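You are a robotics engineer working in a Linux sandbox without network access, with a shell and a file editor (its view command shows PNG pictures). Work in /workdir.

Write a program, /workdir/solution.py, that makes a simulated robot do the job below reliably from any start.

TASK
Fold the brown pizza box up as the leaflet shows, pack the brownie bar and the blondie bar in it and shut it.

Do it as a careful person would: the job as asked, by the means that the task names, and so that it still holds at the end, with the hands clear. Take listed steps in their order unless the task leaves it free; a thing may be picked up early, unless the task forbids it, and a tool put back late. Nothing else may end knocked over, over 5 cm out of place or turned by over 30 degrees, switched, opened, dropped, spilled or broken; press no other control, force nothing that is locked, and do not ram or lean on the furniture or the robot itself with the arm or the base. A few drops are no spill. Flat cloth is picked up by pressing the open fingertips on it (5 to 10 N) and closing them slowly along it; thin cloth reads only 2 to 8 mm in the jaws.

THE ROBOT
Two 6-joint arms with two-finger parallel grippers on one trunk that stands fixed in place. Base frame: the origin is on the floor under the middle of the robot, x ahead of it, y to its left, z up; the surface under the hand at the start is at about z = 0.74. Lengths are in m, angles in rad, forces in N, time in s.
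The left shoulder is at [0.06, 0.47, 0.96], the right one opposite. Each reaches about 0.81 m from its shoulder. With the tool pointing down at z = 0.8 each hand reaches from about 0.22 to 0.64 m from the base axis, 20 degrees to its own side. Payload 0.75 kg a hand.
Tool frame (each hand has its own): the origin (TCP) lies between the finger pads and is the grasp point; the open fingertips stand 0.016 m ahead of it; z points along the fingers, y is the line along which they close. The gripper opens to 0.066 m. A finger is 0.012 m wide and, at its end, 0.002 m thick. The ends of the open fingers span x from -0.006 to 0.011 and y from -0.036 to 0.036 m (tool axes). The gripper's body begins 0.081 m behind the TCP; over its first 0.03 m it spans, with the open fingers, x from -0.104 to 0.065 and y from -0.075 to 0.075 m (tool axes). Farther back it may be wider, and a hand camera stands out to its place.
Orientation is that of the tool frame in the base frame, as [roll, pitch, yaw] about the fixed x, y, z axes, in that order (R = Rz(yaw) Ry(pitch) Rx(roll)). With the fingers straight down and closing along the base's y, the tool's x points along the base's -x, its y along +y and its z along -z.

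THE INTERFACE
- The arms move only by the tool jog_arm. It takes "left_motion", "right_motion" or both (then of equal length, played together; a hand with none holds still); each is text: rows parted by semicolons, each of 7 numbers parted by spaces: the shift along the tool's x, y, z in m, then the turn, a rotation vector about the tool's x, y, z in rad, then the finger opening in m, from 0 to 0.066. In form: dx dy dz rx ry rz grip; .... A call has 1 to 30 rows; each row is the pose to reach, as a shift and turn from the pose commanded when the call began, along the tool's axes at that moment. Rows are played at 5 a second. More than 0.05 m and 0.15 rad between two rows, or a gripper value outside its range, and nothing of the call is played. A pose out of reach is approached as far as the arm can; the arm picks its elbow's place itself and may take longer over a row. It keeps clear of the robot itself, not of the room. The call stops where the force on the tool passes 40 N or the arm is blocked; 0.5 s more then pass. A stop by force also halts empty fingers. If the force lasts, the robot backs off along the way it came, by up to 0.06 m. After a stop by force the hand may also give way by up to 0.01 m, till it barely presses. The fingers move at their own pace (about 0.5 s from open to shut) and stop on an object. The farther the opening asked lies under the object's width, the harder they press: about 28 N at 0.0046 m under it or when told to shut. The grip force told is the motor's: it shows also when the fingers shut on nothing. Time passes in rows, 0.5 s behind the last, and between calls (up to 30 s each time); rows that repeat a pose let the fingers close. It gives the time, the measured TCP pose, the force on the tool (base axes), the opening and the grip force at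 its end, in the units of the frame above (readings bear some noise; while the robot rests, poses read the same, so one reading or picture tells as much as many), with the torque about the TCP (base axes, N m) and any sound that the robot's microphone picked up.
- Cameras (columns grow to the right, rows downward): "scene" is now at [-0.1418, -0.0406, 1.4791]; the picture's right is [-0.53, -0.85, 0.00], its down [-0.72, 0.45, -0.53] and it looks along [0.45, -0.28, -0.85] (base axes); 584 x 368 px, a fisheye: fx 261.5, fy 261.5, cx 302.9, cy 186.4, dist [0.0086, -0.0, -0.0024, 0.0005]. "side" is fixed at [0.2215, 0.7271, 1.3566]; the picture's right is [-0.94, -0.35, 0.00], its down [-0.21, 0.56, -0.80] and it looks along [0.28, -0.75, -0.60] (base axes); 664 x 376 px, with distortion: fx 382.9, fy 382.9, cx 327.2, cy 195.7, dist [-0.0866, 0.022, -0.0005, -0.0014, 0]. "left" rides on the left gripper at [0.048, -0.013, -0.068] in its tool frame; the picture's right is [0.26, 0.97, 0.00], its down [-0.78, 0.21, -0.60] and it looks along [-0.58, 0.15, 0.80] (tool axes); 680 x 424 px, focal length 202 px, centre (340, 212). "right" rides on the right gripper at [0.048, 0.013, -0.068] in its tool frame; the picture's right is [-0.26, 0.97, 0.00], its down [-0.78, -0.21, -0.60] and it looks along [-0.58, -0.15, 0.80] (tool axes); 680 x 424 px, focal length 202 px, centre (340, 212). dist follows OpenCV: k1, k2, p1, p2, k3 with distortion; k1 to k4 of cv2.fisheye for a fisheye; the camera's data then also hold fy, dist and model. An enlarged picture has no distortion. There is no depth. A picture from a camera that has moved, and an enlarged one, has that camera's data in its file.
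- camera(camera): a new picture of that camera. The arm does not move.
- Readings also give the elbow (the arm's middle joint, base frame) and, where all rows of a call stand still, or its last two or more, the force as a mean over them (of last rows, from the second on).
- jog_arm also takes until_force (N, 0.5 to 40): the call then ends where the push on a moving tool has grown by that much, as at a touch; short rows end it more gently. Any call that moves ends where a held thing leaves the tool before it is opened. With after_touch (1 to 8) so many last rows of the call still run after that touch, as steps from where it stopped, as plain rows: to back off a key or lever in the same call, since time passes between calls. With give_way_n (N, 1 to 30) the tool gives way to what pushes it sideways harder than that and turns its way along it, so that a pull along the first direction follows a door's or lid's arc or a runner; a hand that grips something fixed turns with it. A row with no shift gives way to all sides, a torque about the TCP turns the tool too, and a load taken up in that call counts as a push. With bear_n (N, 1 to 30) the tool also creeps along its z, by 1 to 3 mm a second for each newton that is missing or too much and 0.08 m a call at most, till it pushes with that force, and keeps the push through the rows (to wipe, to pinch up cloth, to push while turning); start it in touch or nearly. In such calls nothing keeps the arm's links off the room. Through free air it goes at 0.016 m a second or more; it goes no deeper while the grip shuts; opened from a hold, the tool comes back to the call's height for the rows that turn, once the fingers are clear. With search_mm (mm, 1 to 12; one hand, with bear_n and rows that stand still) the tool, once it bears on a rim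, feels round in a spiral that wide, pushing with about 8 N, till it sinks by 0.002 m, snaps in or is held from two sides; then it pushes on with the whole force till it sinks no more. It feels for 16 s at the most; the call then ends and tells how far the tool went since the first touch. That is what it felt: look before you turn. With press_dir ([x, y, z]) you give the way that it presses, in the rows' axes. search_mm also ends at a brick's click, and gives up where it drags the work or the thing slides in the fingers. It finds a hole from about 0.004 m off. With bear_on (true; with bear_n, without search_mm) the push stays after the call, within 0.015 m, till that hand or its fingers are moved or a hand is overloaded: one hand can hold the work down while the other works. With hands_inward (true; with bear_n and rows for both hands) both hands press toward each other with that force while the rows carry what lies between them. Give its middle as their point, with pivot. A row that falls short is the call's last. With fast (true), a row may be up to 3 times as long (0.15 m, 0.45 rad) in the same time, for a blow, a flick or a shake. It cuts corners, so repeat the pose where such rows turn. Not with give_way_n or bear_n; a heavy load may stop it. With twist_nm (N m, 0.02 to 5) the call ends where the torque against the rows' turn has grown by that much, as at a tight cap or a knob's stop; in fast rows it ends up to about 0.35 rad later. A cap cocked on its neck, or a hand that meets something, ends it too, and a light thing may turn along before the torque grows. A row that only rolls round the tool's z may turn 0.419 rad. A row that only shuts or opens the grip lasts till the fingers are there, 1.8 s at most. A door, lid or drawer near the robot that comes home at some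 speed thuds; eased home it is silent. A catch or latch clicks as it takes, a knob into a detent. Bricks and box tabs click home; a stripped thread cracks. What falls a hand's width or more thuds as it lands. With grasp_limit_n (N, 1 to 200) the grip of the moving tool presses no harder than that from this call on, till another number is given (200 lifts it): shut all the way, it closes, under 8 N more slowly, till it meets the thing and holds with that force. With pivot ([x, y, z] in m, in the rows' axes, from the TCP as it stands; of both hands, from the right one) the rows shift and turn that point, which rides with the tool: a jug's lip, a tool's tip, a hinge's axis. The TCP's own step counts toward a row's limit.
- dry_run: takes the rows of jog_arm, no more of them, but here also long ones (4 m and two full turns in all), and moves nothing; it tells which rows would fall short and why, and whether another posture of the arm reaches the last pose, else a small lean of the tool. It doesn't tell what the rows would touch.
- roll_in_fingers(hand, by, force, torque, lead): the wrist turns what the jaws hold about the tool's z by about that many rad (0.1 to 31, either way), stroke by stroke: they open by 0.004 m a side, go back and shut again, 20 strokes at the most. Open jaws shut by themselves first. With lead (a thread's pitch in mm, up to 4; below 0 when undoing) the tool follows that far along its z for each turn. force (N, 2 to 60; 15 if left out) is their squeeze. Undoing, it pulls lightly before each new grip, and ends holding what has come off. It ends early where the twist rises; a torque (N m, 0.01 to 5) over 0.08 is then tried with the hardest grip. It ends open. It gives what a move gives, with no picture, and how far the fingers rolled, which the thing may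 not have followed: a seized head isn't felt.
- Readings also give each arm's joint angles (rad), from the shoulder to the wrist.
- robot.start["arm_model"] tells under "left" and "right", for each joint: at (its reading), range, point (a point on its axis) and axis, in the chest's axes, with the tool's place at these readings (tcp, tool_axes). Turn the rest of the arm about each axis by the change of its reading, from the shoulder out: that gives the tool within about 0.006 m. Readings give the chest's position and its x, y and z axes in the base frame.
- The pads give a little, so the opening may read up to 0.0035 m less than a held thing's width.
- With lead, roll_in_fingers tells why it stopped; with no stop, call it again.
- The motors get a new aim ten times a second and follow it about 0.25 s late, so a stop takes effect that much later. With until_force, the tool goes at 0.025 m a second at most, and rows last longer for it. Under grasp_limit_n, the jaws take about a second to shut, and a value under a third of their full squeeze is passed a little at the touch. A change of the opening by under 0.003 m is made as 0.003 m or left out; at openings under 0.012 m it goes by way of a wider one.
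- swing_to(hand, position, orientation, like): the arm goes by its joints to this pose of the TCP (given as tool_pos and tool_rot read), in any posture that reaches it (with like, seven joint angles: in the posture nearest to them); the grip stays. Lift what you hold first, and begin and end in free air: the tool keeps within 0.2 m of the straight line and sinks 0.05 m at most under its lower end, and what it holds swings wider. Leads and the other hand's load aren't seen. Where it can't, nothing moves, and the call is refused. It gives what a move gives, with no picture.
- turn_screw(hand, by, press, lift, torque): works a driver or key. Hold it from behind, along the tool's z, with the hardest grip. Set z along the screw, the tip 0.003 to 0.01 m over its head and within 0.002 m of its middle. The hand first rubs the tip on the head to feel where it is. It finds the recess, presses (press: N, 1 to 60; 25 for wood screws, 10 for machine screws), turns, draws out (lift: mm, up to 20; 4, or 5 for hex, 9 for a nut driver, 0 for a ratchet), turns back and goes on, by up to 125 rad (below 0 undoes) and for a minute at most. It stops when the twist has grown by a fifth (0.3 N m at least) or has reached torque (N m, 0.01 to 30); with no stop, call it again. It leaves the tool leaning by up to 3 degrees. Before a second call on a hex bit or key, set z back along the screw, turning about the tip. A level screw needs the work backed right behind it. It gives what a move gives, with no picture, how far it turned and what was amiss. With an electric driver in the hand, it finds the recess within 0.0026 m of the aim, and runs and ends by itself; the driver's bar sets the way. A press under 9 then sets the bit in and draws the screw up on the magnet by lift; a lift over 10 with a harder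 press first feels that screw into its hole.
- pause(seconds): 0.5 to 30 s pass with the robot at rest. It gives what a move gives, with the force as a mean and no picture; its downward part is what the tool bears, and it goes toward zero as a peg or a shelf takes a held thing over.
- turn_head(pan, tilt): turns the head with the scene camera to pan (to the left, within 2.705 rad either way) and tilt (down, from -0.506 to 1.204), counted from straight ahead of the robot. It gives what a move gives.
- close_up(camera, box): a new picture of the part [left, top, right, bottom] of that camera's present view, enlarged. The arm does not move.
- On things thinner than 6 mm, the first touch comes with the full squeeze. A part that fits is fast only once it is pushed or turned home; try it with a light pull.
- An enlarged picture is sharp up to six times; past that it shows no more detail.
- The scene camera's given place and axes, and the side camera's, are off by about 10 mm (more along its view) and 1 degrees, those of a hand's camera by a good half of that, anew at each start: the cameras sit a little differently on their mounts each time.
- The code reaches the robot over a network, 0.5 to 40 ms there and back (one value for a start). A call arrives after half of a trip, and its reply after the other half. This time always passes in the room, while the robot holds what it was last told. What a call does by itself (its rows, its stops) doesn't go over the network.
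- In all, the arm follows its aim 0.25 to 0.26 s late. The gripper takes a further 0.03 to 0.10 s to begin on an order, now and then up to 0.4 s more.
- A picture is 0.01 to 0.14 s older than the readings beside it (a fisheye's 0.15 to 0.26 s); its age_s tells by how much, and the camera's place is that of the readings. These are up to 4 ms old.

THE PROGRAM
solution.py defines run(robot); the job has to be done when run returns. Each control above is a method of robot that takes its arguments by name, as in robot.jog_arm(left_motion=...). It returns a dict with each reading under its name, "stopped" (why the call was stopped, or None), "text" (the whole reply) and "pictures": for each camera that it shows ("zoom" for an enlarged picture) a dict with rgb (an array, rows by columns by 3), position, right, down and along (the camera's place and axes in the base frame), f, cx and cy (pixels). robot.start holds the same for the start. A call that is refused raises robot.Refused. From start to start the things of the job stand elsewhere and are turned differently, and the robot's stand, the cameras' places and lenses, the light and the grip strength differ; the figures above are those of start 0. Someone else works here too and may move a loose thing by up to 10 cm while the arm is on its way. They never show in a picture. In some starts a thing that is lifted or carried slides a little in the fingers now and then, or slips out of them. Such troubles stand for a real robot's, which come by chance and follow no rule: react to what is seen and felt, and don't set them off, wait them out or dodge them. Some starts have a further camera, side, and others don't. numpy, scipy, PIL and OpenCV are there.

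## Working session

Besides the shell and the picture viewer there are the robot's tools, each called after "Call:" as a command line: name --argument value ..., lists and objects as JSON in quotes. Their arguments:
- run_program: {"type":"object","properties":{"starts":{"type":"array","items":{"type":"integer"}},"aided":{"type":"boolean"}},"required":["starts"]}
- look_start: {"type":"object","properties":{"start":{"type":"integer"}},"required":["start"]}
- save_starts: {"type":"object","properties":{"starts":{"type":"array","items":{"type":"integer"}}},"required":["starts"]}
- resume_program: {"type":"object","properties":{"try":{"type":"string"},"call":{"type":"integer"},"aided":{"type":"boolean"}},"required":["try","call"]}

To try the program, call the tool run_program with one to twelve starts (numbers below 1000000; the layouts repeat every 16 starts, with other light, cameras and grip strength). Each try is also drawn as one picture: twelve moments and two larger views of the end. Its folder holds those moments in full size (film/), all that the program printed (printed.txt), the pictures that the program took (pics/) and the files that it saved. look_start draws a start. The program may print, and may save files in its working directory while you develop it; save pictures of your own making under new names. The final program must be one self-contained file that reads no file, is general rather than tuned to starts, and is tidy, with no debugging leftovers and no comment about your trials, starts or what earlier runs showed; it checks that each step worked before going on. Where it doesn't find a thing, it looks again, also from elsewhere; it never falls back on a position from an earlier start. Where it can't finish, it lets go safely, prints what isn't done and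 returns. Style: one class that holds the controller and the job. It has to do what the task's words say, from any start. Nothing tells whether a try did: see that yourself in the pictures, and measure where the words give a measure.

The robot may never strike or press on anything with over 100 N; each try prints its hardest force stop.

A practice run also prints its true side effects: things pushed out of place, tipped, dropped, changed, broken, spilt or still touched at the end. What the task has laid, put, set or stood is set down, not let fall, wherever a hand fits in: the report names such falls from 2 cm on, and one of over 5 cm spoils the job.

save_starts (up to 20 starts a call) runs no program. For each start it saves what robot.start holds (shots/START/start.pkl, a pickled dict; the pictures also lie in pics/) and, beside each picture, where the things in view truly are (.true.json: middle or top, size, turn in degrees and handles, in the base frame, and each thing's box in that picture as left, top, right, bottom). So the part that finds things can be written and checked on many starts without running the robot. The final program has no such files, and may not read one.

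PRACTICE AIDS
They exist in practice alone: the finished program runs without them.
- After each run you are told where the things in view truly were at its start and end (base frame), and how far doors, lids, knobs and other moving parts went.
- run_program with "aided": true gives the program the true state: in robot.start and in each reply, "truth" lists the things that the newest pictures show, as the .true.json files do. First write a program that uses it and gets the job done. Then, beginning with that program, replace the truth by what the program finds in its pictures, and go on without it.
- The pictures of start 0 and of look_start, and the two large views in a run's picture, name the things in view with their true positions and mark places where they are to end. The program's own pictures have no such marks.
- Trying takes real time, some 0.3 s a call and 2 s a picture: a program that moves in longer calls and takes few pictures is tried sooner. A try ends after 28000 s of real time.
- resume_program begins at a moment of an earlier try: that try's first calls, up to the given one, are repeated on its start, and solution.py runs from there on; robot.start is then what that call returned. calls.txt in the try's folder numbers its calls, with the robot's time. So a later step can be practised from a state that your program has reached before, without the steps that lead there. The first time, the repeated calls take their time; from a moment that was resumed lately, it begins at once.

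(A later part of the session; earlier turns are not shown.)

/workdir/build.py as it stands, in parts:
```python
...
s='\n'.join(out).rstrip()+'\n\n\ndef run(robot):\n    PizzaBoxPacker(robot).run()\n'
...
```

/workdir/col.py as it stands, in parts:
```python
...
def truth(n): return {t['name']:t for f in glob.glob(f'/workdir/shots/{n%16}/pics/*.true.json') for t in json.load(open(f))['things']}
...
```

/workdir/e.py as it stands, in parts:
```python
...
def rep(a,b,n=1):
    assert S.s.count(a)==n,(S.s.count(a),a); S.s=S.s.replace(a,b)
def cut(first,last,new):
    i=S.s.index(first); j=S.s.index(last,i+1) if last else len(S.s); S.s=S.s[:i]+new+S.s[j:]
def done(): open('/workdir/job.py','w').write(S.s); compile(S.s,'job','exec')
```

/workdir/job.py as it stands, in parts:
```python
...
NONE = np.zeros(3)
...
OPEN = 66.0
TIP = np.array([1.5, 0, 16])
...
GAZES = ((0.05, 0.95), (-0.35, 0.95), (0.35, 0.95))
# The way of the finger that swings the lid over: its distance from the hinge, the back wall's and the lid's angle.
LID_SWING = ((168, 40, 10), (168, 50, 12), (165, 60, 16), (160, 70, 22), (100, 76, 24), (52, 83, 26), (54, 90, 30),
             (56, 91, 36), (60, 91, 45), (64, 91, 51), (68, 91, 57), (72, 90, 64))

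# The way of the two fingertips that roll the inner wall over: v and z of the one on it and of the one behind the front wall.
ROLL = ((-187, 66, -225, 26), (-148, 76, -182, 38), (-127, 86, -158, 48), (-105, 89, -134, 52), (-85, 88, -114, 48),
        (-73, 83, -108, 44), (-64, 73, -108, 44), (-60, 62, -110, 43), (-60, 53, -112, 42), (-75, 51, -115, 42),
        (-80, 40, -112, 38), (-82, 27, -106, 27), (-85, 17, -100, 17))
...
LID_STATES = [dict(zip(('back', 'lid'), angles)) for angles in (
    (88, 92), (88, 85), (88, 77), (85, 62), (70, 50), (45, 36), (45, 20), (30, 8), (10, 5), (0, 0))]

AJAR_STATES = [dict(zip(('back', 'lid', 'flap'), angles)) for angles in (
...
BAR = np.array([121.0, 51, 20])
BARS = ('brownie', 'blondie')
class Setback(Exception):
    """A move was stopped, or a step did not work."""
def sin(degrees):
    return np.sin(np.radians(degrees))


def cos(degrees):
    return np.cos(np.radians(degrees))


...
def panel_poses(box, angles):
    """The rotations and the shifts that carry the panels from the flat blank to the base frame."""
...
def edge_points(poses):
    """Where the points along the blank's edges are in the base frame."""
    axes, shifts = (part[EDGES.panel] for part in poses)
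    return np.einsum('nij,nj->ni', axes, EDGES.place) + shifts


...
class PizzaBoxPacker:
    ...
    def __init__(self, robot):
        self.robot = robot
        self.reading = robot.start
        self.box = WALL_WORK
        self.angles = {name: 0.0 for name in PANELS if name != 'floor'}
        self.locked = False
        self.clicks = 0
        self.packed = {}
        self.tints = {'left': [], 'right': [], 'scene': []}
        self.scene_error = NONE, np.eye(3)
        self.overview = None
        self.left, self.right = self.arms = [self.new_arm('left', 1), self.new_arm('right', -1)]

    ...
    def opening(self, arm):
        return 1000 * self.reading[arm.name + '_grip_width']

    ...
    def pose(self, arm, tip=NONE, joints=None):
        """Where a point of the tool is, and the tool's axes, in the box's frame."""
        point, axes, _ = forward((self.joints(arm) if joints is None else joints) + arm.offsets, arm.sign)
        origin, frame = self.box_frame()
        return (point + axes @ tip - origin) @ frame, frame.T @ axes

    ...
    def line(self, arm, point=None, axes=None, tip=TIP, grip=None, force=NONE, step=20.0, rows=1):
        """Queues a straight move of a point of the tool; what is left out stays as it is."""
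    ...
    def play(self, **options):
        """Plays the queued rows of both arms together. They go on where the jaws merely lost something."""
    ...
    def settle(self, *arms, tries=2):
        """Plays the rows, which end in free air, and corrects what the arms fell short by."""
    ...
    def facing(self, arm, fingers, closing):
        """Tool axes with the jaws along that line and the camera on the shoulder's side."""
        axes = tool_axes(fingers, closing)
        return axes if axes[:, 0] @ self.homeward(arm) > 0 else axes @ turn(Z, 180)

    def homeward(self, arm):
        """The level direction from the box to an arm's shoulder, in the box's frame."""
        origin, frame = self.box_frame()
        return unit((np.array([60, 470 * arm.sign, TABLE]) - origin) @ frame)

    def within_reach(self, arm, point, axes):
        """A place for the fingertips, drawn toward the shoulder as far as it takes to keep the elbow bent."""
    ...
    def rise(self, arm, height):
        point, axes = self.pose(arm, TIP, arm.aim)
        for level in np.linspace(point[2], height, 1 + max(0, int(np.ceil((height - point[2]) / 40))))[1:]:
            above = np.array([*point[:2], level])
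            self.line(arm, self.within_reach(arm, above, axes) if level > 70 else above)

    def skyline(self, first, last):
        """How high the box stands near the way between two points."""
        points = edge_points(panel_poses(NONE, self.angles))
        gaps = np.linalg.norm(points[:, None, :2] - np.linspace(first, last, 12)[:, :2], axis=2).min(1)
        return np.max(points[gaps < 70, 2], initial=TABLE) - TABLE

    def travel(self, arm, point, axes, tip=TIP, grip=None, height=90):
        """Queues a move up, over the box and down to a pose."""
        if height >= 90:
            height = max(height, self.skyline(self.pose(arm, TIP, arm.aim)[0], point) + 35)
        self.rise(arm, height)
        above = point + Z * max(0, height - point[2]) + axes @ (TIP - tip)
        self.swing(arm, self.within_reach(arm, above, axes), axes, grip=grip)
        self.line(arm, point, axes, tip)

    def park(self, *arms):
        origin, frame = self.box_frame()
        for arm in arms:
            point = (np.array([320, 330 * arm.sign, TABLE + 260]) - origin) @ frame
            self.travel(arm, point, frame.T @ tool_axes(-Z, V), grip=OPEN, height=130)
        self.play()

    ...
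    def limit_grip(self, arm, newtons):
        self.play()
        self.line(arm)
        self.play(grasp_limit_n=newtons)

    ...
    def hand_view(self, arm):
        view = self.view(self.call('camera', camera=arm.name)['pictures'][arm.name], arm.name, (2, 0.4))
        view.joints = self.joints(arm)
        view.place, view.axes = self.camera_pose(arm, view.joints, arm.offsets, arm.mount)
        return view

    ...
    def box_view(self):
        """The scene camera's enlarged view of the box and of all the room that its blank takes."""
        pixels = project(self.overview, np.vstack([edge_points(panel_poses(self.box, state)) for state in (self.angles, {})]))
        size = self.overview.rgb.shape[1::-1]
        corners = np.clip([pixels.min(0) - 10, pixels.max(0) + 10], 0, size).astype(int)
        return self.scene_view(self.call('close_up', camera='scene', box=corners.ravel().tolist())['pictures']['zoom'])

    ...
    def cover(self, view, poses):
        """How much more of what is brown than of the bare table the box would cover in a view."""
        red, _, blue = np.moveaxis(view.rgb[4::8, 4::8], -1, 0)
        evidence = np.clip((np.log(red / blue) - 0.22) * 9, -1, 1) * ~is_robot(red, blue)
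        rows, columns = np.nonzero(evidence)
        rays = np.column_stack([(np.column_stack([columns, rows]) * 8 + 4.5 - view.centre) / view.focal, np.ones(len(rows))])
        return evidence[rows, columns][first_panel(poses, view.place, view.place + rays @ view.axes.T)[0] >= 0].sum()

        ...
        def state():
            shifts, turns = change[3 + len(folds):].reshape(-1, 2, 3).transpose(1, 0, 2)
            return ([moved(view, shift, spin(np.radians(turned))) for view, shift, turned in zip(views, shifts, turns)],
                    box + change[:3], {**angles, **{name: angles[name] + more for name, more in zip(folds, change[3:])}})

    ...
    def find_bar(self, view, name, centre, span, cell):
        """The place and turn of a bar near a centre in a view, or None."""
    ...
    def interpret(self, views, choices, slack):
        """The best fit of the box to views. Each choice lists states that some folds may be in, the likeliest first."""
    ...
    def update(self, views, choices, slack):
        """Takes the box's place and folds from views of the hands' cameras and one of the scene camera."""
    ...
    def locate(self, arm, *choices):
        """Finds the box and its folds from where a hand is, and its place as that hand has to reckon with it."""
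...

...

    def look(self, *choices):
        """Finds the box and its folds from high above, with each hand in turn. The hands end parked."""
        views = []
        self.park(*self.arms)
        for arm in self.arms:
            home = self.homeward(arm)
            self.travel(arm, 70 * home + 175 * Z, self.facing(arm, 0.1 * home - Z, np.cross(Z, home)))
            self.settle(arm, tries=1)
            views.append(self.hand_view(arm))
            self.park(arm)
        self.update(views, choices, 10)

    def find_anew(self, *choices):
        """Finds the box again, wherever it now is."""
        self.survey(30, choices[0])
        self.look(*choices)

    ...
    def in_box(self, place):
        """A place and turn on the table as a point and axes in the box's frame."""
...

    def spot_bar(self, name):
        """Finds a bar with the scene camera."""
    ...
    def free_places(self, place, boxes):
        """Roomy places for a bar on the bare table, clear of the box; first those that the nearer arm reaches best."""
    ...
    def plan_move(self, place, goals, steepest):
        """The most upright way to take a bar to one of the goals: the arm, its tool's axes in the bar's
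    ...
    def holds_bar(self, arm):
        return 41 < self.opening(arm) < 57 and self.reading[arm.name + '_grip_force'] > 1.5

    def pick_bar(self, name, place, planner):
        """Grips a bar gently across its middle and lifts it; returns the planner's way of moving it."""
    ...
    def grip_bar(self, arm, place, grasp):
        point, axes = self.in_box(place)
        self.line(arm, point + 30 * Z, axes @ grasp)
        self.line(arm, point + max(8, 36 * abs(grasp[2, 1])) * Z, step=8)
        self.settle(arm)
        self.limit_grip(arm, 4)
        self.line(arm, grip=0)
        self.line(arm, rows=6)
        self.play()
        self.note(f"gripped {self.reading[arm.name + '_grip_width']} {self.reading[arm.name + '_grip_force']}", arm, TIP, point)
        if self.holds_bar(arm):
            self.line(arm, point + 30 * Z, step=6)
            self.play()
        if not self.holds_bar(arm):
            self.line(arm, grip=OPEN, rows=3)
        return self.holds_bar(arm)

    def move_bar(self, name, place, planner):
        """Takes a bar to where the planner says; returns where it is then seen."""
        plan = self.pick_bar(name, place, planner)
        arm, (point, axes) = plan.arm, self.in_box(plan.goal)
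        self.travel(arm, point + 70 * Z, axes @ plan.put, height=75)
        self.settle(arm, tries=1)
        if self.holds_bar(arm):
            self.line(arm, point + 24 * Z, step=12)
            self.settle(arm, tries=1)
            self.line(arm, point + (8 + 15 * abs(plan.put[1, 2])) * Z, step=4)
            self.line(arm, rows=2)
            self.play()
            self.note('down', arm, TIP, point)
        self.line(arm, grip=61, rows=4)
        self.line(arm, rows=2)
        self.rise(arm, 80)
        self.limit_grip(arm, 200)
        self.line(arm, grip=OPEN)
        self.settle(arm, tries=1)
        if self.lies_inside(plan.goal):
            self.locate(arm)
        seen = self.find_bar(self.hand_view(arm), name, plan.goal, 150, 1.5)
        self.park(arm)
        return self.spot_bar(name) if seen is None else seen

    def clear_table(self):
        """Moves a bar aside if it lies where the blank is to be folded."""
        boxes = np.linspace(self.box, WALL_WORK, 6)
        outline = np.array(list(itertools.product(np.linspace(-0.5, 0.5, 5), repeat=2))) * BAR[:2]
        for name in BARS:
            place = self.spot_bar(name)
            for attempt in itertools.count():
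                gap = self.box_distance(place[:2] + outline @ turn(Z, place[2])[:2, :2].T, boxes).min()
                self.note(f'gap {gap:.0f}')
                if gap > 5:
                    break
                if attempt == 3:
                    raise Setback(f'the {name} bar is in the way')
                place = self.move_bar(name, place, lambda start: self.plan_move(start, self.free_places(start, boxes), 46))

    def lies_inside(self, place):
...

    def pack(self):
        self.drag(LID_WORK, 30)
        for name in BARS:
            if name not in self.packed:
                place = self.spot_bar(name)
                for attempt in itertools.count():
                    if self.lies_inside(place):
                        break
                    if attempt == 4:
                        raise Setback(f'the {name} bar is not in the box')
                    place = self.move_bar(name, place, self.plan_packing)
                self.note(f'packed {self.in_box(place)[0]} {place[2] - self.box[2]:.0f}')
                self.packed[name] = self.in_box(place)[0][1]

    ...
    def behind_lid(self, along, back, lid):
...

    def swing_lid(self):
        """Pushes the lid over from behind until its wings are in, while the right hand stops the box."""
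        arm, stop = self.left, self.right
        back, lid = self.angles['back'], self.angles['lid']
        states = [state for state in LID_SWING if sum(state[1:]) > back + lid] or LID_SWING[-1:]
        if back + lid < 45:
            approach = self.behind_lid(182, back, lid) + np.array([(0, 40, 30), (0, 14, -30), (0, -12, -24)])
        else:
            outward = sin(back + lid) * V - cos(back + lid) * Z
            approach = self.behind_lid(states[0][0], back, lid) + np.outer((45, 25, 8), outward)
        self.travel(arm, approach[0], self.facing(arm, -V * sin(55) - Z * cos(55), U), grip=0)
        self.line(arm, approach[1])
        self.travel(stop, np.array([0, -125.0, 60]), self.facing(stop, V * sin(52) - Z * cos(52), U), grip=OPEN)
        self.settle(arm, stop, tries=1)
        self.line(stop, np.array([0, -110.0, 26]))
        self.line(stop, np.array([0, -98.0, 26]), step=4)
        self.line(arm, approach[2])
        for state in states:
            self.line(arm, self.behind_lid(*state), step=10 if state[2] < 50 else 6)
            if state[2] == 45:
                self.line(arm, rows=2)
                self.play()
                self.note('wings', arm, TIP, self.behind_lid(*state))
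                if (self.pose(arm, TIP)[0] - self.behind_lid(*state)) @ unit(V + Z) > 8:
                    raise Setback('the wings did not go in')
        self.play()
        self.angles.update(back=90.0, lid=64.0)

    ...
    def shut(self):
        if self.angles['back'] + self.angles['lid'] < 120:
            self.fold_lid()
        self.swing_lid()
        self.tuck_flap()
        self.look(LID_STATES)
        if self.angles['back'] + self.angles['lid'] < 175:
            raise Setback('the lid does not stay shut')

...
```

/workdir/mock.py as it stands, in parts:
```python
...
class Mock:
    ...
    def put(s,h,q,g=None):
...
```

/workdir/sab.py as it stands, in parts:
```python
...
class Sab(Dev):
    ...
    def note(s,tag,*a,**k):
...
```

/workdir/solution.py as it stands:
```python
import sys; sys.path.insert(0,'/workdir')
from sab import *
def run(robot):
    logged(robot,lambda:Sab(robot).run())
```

```bash
cd /workdir && cat e.py && cat > ed.py <<'E'
from e import *
rep('''# The way of the finger that swings the lid over: its distance from the hinge, the back wall's and the lid's angle.
LID_SWING = ((168, 40, 10), (168, 50, 12), (165, 60, 16), (160, 70, 22), (100, 76, 24), (52, 83, 26), (54, 90, 30),
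             (56, 91, 36), (60, 91, 45), (64, 91, 51), (68, 91, 57), (72, 90, 64))
''','''# The way of the finger that swings the lid over: its distance from the hinge, the back wall's and the lid's angle.
# A lid whose crease is already bent is pushed at the hinge, or its wings would strike the back ears.
FRESH_SWING = ((168, 40, 10), (168, 50, 12), (165, 60, 16), (160, 70, 22), (100, 76, 24), (52, 83, 26), (54, 90, 30),
               (56, 91, 36), (60, 91, 45), (64, 91, 51), (68, 91, 57), (72, 90, 64))
BENT_SWING = ((168, 33, 41), (165, 43, 43), (160, 52, 44), (90, 56, 44), (4, 60, 43), (2, 75, 42), (2, 91, 42),
              (20, 91, 45), (30, 91, 51), (45, 91, 57), (60, 90, 64))
''')
rep('''    (88, 92), (88, 85), (88, 77), (85, 62), (70, 50), (45, 36), (45, 20), (30, 8), (10, 5), (0, 0))]
''','''    (88, 92), (88, 85), (88, 77), (85, 62), (65, 48), (48, 42), (35, 40), (20, 38), (45, 20), (30, 8), (15, 0), (0, 0))]
''')
rep('''    def skyline(self, first, last):
        """How high the box stands near the way between two points."""
        points = edge_points(panel_poses(NONE, self.angles))
''','''    def skyline(self, first, last, angles):
        """How high the box, so folded, stands near the way between two points."""
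        points = edge_points(panel_poses(NONE, angles))
''')
rep("self.skyline(self.pose(arm, TIP, arm.aim)[0], point) + 35","self.skyline(self.pose(arm, TIP, arm.aim)[0], point, self.angles) + 35")
cut('    def look(self, *choices):','    def find_anew','''    def look(self, *choices):
        """Finds the box and its folds from high above, with each hand that has room there. The hands end parked."""
        self.park(*self.arms)
        views, rough = [], self.interpret([self.box_view()], choices, 10)
        for arm in self.arms:
            home = self.homeward(arm)
            if self.skyline(70 * home, 200 * home, rough.angles) < 155:
                axes = self.facing(arm, 0.1 * home - Z, np.cross(Z, home))
                self.travel(arm, self.within_reach(arm, 70 * home + 175 * Z, axes), axes)
                self.settle(arm, tries=1)
                views.append(self.hand_view(arm))
                self.park(arm)
        return self.update(views, choices, 10)

''')
rep('''        self.packed = {}
''','''        self.carrier = None
        self.packed = {}
''')
rep('''        return 41 < self.opening(arm) < 57 and self.reading[arm.name + '_grip_force'] > 1.5
''','''        return arm is self.carrier and 37 < self.opening(arm) < 57 and self.reading[arm.name + '_grip_force'] > 1.5
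''')
rep('''        self.limit_grip(arm, 4)
''','''        self.limit_grip(arm, 4)
        self.carrier = arm
''')
cut('    def move_bar(self','    def clear_table','''    def move_bar(self, name, place, planner):
        """Takes a bar to where the planner says; returns where it is then seen and whether it slipped on the way."""
        plan = self.pick_bar(name, place, planner)
        arm, (point, axes) = plan.arm, self.in_box(plan.goal)
        self.travel(arm, point + 70 * Z, axes @ plan.put, height=75)
        self.settle(arm, tries=1)
        if self.holds_bar(arm):
            self.line(arm, point + 24 * Z, step=12)
            self.settle(arm, tries=1)
        slipped = not self.holds_bar(arm)
        if not slipped:
            self.line(arm, point + (8 + 15 * abs(plan.put[1, 2])) * Z, step=4)
            self.line(arm, rows=2)
            self.play()
            self.note('down', arm, TIP, point)
            self.line(arm, grip=61, rows=4)
            self.line(arm, rows=2)
        self.rise(arm, 80)
        self.limit_grip(arm, 200)
        self.carrier = None
        self.line(arm, grip=OPEN)
        self.settle(arm, tries=1)
        if self.lies_inside(plan.goal):
            self.locate(arm)
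        seen = self.find_bar(self.hand_view(arm), name, plan.goal, 150, 1.5)
        self.park(arm)
        return self.spot_bar(name) if seen is None else seen, slipped

''')
rep('''            place = self.spot_bar(name)
            for attempt in itertools.count():
                gap =''','''            place, slipped = self.spot_bar(name), False
            for attempt in itertools.count():
                gap =''')
rep('''                if gap > 5:
                    break
                if attempt == 3:
                    raise Setback(f'the {name} bar is in the way')
                place = self.move_bar(name, place, lambda start: self.plan_move(start, self.free_places(start, boxes), 46))
''','''                if gap > 5 and not slipped:
                    break
                if attempt == 4:
                    raise Setback(f'the {name} bar is in the way')
                place, slipped = self.move_bar(name, place, lambda start: self.plan_move(start, self.free_places(start, boxes), 46))
''')
rep('''                place = self.spot_bar(name)
                for attempt in itertools.count():
                    if self.lies_inside(place):
                        break
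                    if attempt == 4:
                        raise Setback(f'the {name} bar is not in the box')
                    place = self.move_bar(name, place, self.plan_packing)
''','''                place, slipped = self.spot_bar(name), False
                for attempt in itertools.count():
                    if self.lies_inside(place) and not slipped:
                        break
                    if attempt == 5:
                        raise Setback(f'the {name} bar is not in the box')
                    place, slipped = self.move_bar(name, place, self.plan_packing)
''')
rep('''    def pack(self):
''','''    def pack(self):
        """Sets both bars down in the box. One that slips from the fingers is taken up again, wherever it lands."""
''')
cut('    def swing_lid(self):',"        self.line(arm, approach[1])",'''    def swing_lid(self):
        """Pushes the lid over from behind until its wings are in, while the right hand stops the box."""
        arm, stop = self.left, self.right
        back, lid = self.angles['back'], self.angles['lid']
        way = BENT_SWING if lid > 25 else FRESH_SWING
        states = [state for state in way if sum(state[1:]) > back + lid] or way[-1:]
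        edge = self.behind_lid(182, back, lid)
        tilt = np.interp(edge[2], (25, 55), (40, 55))
        if back + lid < 45:
            approach = np.maximum(edge + [(0, 40, 30), (0, 14, -30), (0, -12, -24)], (-np.inf, -np.inf, tilt - 35))
        else:
            outward = sin(back + lid) * V - cos(back + lid) * Z
            approach = self.behind_lid(states[0][0], back, lid) + np.outer((45, 25, 8), outward)
        steep, axes = (self.facing(arm, -V * sin(angle) - Z * cos(angle), U) for angle in (tilt, 55))
        self.travel(arm, approach[0], steep, grip=0)
''')
rep("self.line(arm, self.behind_lid(*state), step=10 if","self.line(arm, self.behind_lid(*state), axes, step=10 if")
rep('''        self.look(LID_STATES)
        if self.angles['back'] + self.angles['lid'] < 175:
''','''        views, back = self.look(LID_STATES), self.angles['back']
        ajar, level = (sum(self.cover(view, panel_poses(self.box, {**self.angles, 'lid': slope - back})) for view in views)
                       for slope in (172, 180))
        self.note(f'ajar {ajar - level:.0f}')
        if back + self.angles['lid'] < 170 or ajar > level:
''')
done()
E
PYTHONPATH=. python3 ed.py && sed -n '/def look/,/def on_panel/p;/def swing_lid/,/def straddle/p' job.py && cat mk.sh
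```

```text
"""edit helper: from e import *; rep(a,b); cut(first,last,new); done()"""
class S: s=open('/workdir/job.py').read()
def rep(a,b,n=1):
    assert S.s.count(a)==n,(S.s.count(a),a); S.s=S.s.replace(a,b)
def cut(first,last,new):
    i=S.s.index(first); j=S.s.index(last,i+1) if last else len(S.s); S.s=S.s[:i]+new+S.s[j:]
def done(): open('/workdir/job.py','w').write(S.s); compile(S.s,'job','exec')
    def look(self, *choices):
        """Finds the box and its folds from high above, with each hand that has room there. The hands end parked."""
        self.park(*self.arms)
        views, rough = [], self.interpret([self.box_view()], choices, 10)
        for arm in self.arms:
            home = self.homeward(arm)
            if self.skyline(70 * home, 200 * home, rough.angles) < 155:
                axes = self.facing(arm, 0.1 * home - Z, np.cross(Z, home))
                self.travel(arm, self.within_reach(arm, 70 * home + 175 * Z, axes), axes)
                self.settle(arm, tries=1)
                views.append(self.hand_view(arm))
                self.park(arm)
        return self.update(views, choices, 10)

    def find_anew(self, *choices):
        """Finds the box again, wherever it now is."""
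        self.survey(30, choices[0])
        self.look(*choices)

    def on_panel(self, name, spot, angles=None):
    def swing_lid(self):
        """Pushes the lid over from behind until its wings are in, while the right hand stops the box."""
        arm, stop = self.left, self.right
        back, lid = self.angles['back'], self.angles['lid']
        way = BENT_SWING if lid > 25 else FRESH_SWING
        states = [state for state in way if sum(state[1:]) > back + lid] or way[-1:]
        edge = self.behind_lid(182, back, lid)
        tilt = np.interp(edge[2], (25, 55), (40, 55))
        if back + lid < 45:
            approach = np.maximum(edge + [(0, 40, 30), (0, 14, -30), (0, -12, -24)], (-np.inf, -np.inf, tilt - 35))
        else:
            outward = sin(back + lid) * V - cos(back + lid) * Z
            approach = self.behind_lid(states[0][0], back, lid) + np.outer((45, 25, 8), outward)
        steep, axes = (self.facing(arm, -V * sin(angle) - Z * cos(angle), U) for angle in (tilt, 55))
        self.travel(arm, approach[0], steep, grip=0)
        self.line(arm, approach[1])
        self.travel(stop, np.array([0, -125.0, 60]), self.facing(stop, V * sin(52) - Z * cos(52), U), grip=OPEN)
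        self.settle(arm, stop, tries=1)
        self.line(stop, np.array([0, -110.0, 26]))
        self.line(stop, np.array([0, -98.0, 26]), step=4)
        self.line(arm, approach[2])
        for state in states:
            self.line(arm, self.behind_lid(*state), axes, step=10 if state[2] < 50 else 6)
            if state[2] == 45:
                self.line(arm, rows=2)
                self.play()
                self.note('wings', arm, TIP, self.behind_lid(*state))
                if (self.pose(arm, TIP)[0] - self.behind_lid(*state)) @ unit(V + Z) > 8:
                    raise Setback('the wings did not go in')
        self.play()
        self.angles.update(back=90.0, lid=64.0)

    def straddle(self, lid, flap, above=0):
#!/bin/bash
cd /workdir; printf '%s\n' "$@" | xargs -P2 -I{} sh -c 'python3 mock.py {} 2>&1 | tr -s " " > tmp/m{}.txt'
for n in "$@"; do echo "== $n"; grep -v "fold_ear 1[0-9] \|press_tabs.* 1[0-9] \|pry.* [3-9] call\|pry.* 1[0-9] call\|right flap\|\[407.7\|\[420.2" tmp/m$n.txt; done
```

```bash
cd /workdir && cat > sab.py <<'E'
"""recovery tests: a setback at chosen moments"""
from dev import *
PLANS={0:['slip:brownie:-14','after_swing'],1:['underfold'],2:['slip:blondie:-35','landed'],3:['backed'],4:['slip:brownie:-50','wings'],
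       5:['slip:blondie:-110','tucked'],6:['after_swing','landed'],7:['slip:brownie:-75']}
class Sab(Dev):
    def __init__(s,robot,state=None,todo=None):
        super().__init__(robot,state)
        s.todo=list(PLANS[int(os.getcwd().split('start')[-1])%8] if todo is None else todo)
    def due(s,k):
        if k in s.todo: s.todo.remove(k); print('SABOTAGE',k); return True
    def travel(s,arm,point,*a,**k):
        f=sys._getframe(1)
        if f.f_code.co_name=='move_bar' and s.locked and s.lies_inside(f.f_locals['plan'].goal):
            for t in list(s.todo):
                if t.startswith('slip:'+f.f_locals['name']) and s.due(t):
                    super().travel(arm,point+V*float(t.split(':')[2]),*a,**k); s.play()
                    s.line(arm,grip=OPEN,rows=4); s.play(); s.line(arm,grip=0,rows=2); s.line(arm,rows=5); s.play()
                    s.bars()
        return super().travel(arm,point,*a,**k)
    def bars(s):
        for n in BARS:
            t=s.truth.get(n+' bar')
            if t: print('  BAR',n,s.in_box(np.array([*np.array(t['centre'][:2])*1000,0]))[0][:2],round(t['centre'][2]*1000-740),round(t['yaw']-s.box[2]),t.get('tilt',''))
    def move_bar(s,*a):
        r=super().move_bar(*a); s.bars(); return r
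    def bend(s,name,goal,peak,stroke):
        if 'wing' in name and 'underfold' in s.todo and 'shut' not in where_all(): goal,peak=76,135
        return super().bend(name,goal,peak,stroke)
    def tuck_flap(s):
        if s.due('after_swing'): raise Setback('test')
        return super().tuck_flap()
    def note(s,tag,*a,**k):
        super().note(tag,*a,**k)
        for t in list(s.todo):
            if tag.startswith(t) and s.due(t): raise Setback('test')
def where_all():
    f=sys._getframe(1); names=[]
    while f: names.append(f.f_code.co_name); f=f.f_back
    return names
E
python3 build.py dev; ./mk.sh 4 9 2>&1 | cut -c1-140 | tail -30
cat > t26.py <<'E'
import sys; sys.argv=['mock.py','4']
E
sed -n 1,80p mock.py
```

```text
== 4
hands pinch_fold/fold_ear 8 call 110 row 29 [440. 103. 761.] [468. -51. 789.] [([-104., 22., -81.]), ([ 35., 75., -108.])]
time 691 calls 314
== 9
WARN moved brownie [ 586. -208. 26.5] 52
hands pinch_fold/fold_ear 8 call 156 row 29 [440. 103. 761.] [468. -51. 789.] [([-104., 22., -81.]), ([ 35., 75., -108.])]
time 758 calls 362
"""kinematic dry run of solution.py: python3 mock.py START [STATE]"""
import sys,pickle,runpy,json,glob
from job import *
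def cloud(q,sg,g=66,fingers=True):
    P,R,_=forward(q,sg)
    def bx(lo,hi,st=14): return np.stack(np.meshgrid(*[np.linspace(a,b,int((b-a)/st)+2) for a,b in zip(lo,hi)]),-1).reshape(-1,3)
    pts=[bx((-104,-22,-135),(0,22,-81)),bx((-35,-75,-135),(35,75,-81)),bx((-25,-30,-200),(25,30,-135)),bx((35,-28 if sg>0 else -2,-100),(66,2 if sg>0 else 28,-64))]
    if fingers: pts+=[np.array([((6.2+.206*t if x>0 else -3.3-.377*t),k*(g/2+y*(2.9+t*.435)),16-t) for t in range(0,97,6) for x in(-1,1) for y in(0,1)]) for k in(-1,1)]
    return np.vstack(pts)@R.T+P
W={}
class Mock:
    mock=True
    class Refused(Exception): pass
    def __init__(s,n):
        s.start=pickle.load(open(f'/workdir/shots/{n%16}/start.pkl','rb'))
        s.start['truth']=[t for f in glob.glob(f'/workdir/shots/{n%16}/pics/*.true.json') for t in json.load(open(f))['things']]
        s.n=n%16; s.st=dict(s.start,text=''); s.t=0; s.cmd={}; s.calls=0
    def put(s,h,q,g=None):
        sg=1 if h=='left' else -1
        s.cmd[h]=q; P,Q,_=forward(q+JOINT_SAG,sg); s.st=dict(s.st)
        s.st[h+'_tool_pos']=P/1000; s.st[h+'_tool_rot']=Rotation.from_matrix(Q).as_euler('xyz'); s.st[h+'_joint angles']=np.insert(q+JOINT_SAG,2,0)
        if g is not None: s.st[h+'_grip_width']=g
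    def jog_arm(s,**k):
        from dev import where
        s.calls+=1; path={}
        for h,sg in(('left',1),('right',-1)):
            if h+'_motion' not in k: continue
            q=s.cmd.get(h,np.delete(s.st[h+'_joint angles'],2)-JOINT_SAG); p,R,_=forward(q,sg); pr=np.zeros(7)
            rows=k[h+'_motion'].split(';')
            for row in rows:
                x=np.array(row.split(),float)
                assert np.linalg.norm(x[:3]-pr[:3])<.05 and np.linalg.norm(spin_of(spin(pr[3:6]).T@spin(x[3:6])))<.15,'row too long'
                pr=x; P,Q=p+R@x[:3]*1000,R@spin(x[3:6]); q2=inverse(P,Q,sg,q)
                if abs(q2-q).max()>.45: print('FAST JOINT',h,np.round(q2-q,2),where())
                if abs(q2[4])<.2 or q2[2]<.42: print('WARN posture',h,(q2[[2,4]]*100).round(),where())
                q=q2; path.setdefault(h,[]).append((q+JOINT_SAG,x[6]*1000))
            s.put(h,q,x[6])
        from scipy.spatial import cKDTree
        a,b=map(np.array,{3:((365,622),(600,275)),9:((240,640),(495,378)),14:((350,535),(657,249))}.get(s.n,((595,380),(595,-320))))
        w=unit(b-a); nrm=np.array([-w[1],w[0]]); L=cKDTree([(*(a+(b-a)*i+nrm*.5*z),740+z) for i in np.linspace(0,1,50) for z in range(0,266,8)])
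        def warn(kind,d,limit,i,extra=''):
            key=kind+' '+where()
            if d<limit and d<W.get(key,(999,))[0]: W[key]=(d,f'call {s.calls} row {i}',*[forward(Q[k][0],1-2*k)[0].round() for k in(0,1)],extra)
        for i in range(len(rows)):
            Q=[path[h][i] if h in path else (np.delete(s.st[h+'_joint angles'],2),s.st[h+'_grip_width']*1000) for h in('left','right')]
            C=[cloud(q,1-2*k,g) for k,(q,g) in enumerate(Q)]
            d,j=cKDTree(C[0]).query(C[1]); m=d.argmin(); F=[forward(Q[k][0],1-2*k) for k in(0,1)]
            warn('hands',d[m],22,i,[((P-F[k][0])@F[k][1]).round() for k,P in enumerate((C[0][j[m]],C[1][m]))])
            for k,A in enumerate(C):
                d=np.hypot(np.maximum(A[:,0]-180,0),np.maximum(A[:,2]-833,0)); warn('plate',d.min(),15,i,((A[d.argmin()]-F[k][0])@F[k][1]).round())
                d=L.query(A)[0]; warn('leaflet',d.min(),25,i,((A[d.argmin()]-F[k][0])@F[k][1]).round())
                q=Q[k][0]; sg=1-2*k; el=np.array([60,470*sg,960])+spin(-sg*q[0]*Z)@spin(q[1]*V)@(60,0,300)
                warn('leaflet-arm',L.query(np.linspace(el,F[k][0]-200*F[k][1][:,2],15))[0].min()-40,25,i)
        s.t+=len(rows)*.2+.5; s.st['clock']=s.t; s.st['stopped']=None; return s.st
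    def __getattr__(s,n):
        def f(**k):
            s.t+=k.get('seconds',0); s.calls+=1; return s.st
        return f
if __name__=='__main__':
    import io,contextlib,os
    P=np.array(os.environ.get('PERT','0 0 0').split(),float); WALL_WORK+=P; LID_WORK+=P
    m=Mock(int(sys.argv[1])); f=io.StringIO(); os.chdir('/workdir/tmp')
    try:
        with contextlib.redirect_stdout(f): runpy.run_path('/workdir/solution.py')['run'](m)
    finally: print(*list({(l[:12],l.split()[-1]):l for l in f.getvalue().split('\n') if 'FAST' in l or 'WARN' in l or 'REACH' in l or 'SETBACK' in l or 'Not done' in l}.values())[:40],*[' '.join(map(str,(k,round(v[0]),*v[1:]))).replace('array','').replace(' ','',0) for k,v in W.items()],'time %.0f calls %d'%(m.t,m.calls),sep='\n')
```

```bash
cd /workdir && printf '%s\n' "import sys; sys.path.insert(0,'/workdir')" "from sab import *" "def run(robot):" "    logged(robot,lambda:Sab(robot).run())" > solution.py
```

```text
(no output)
```

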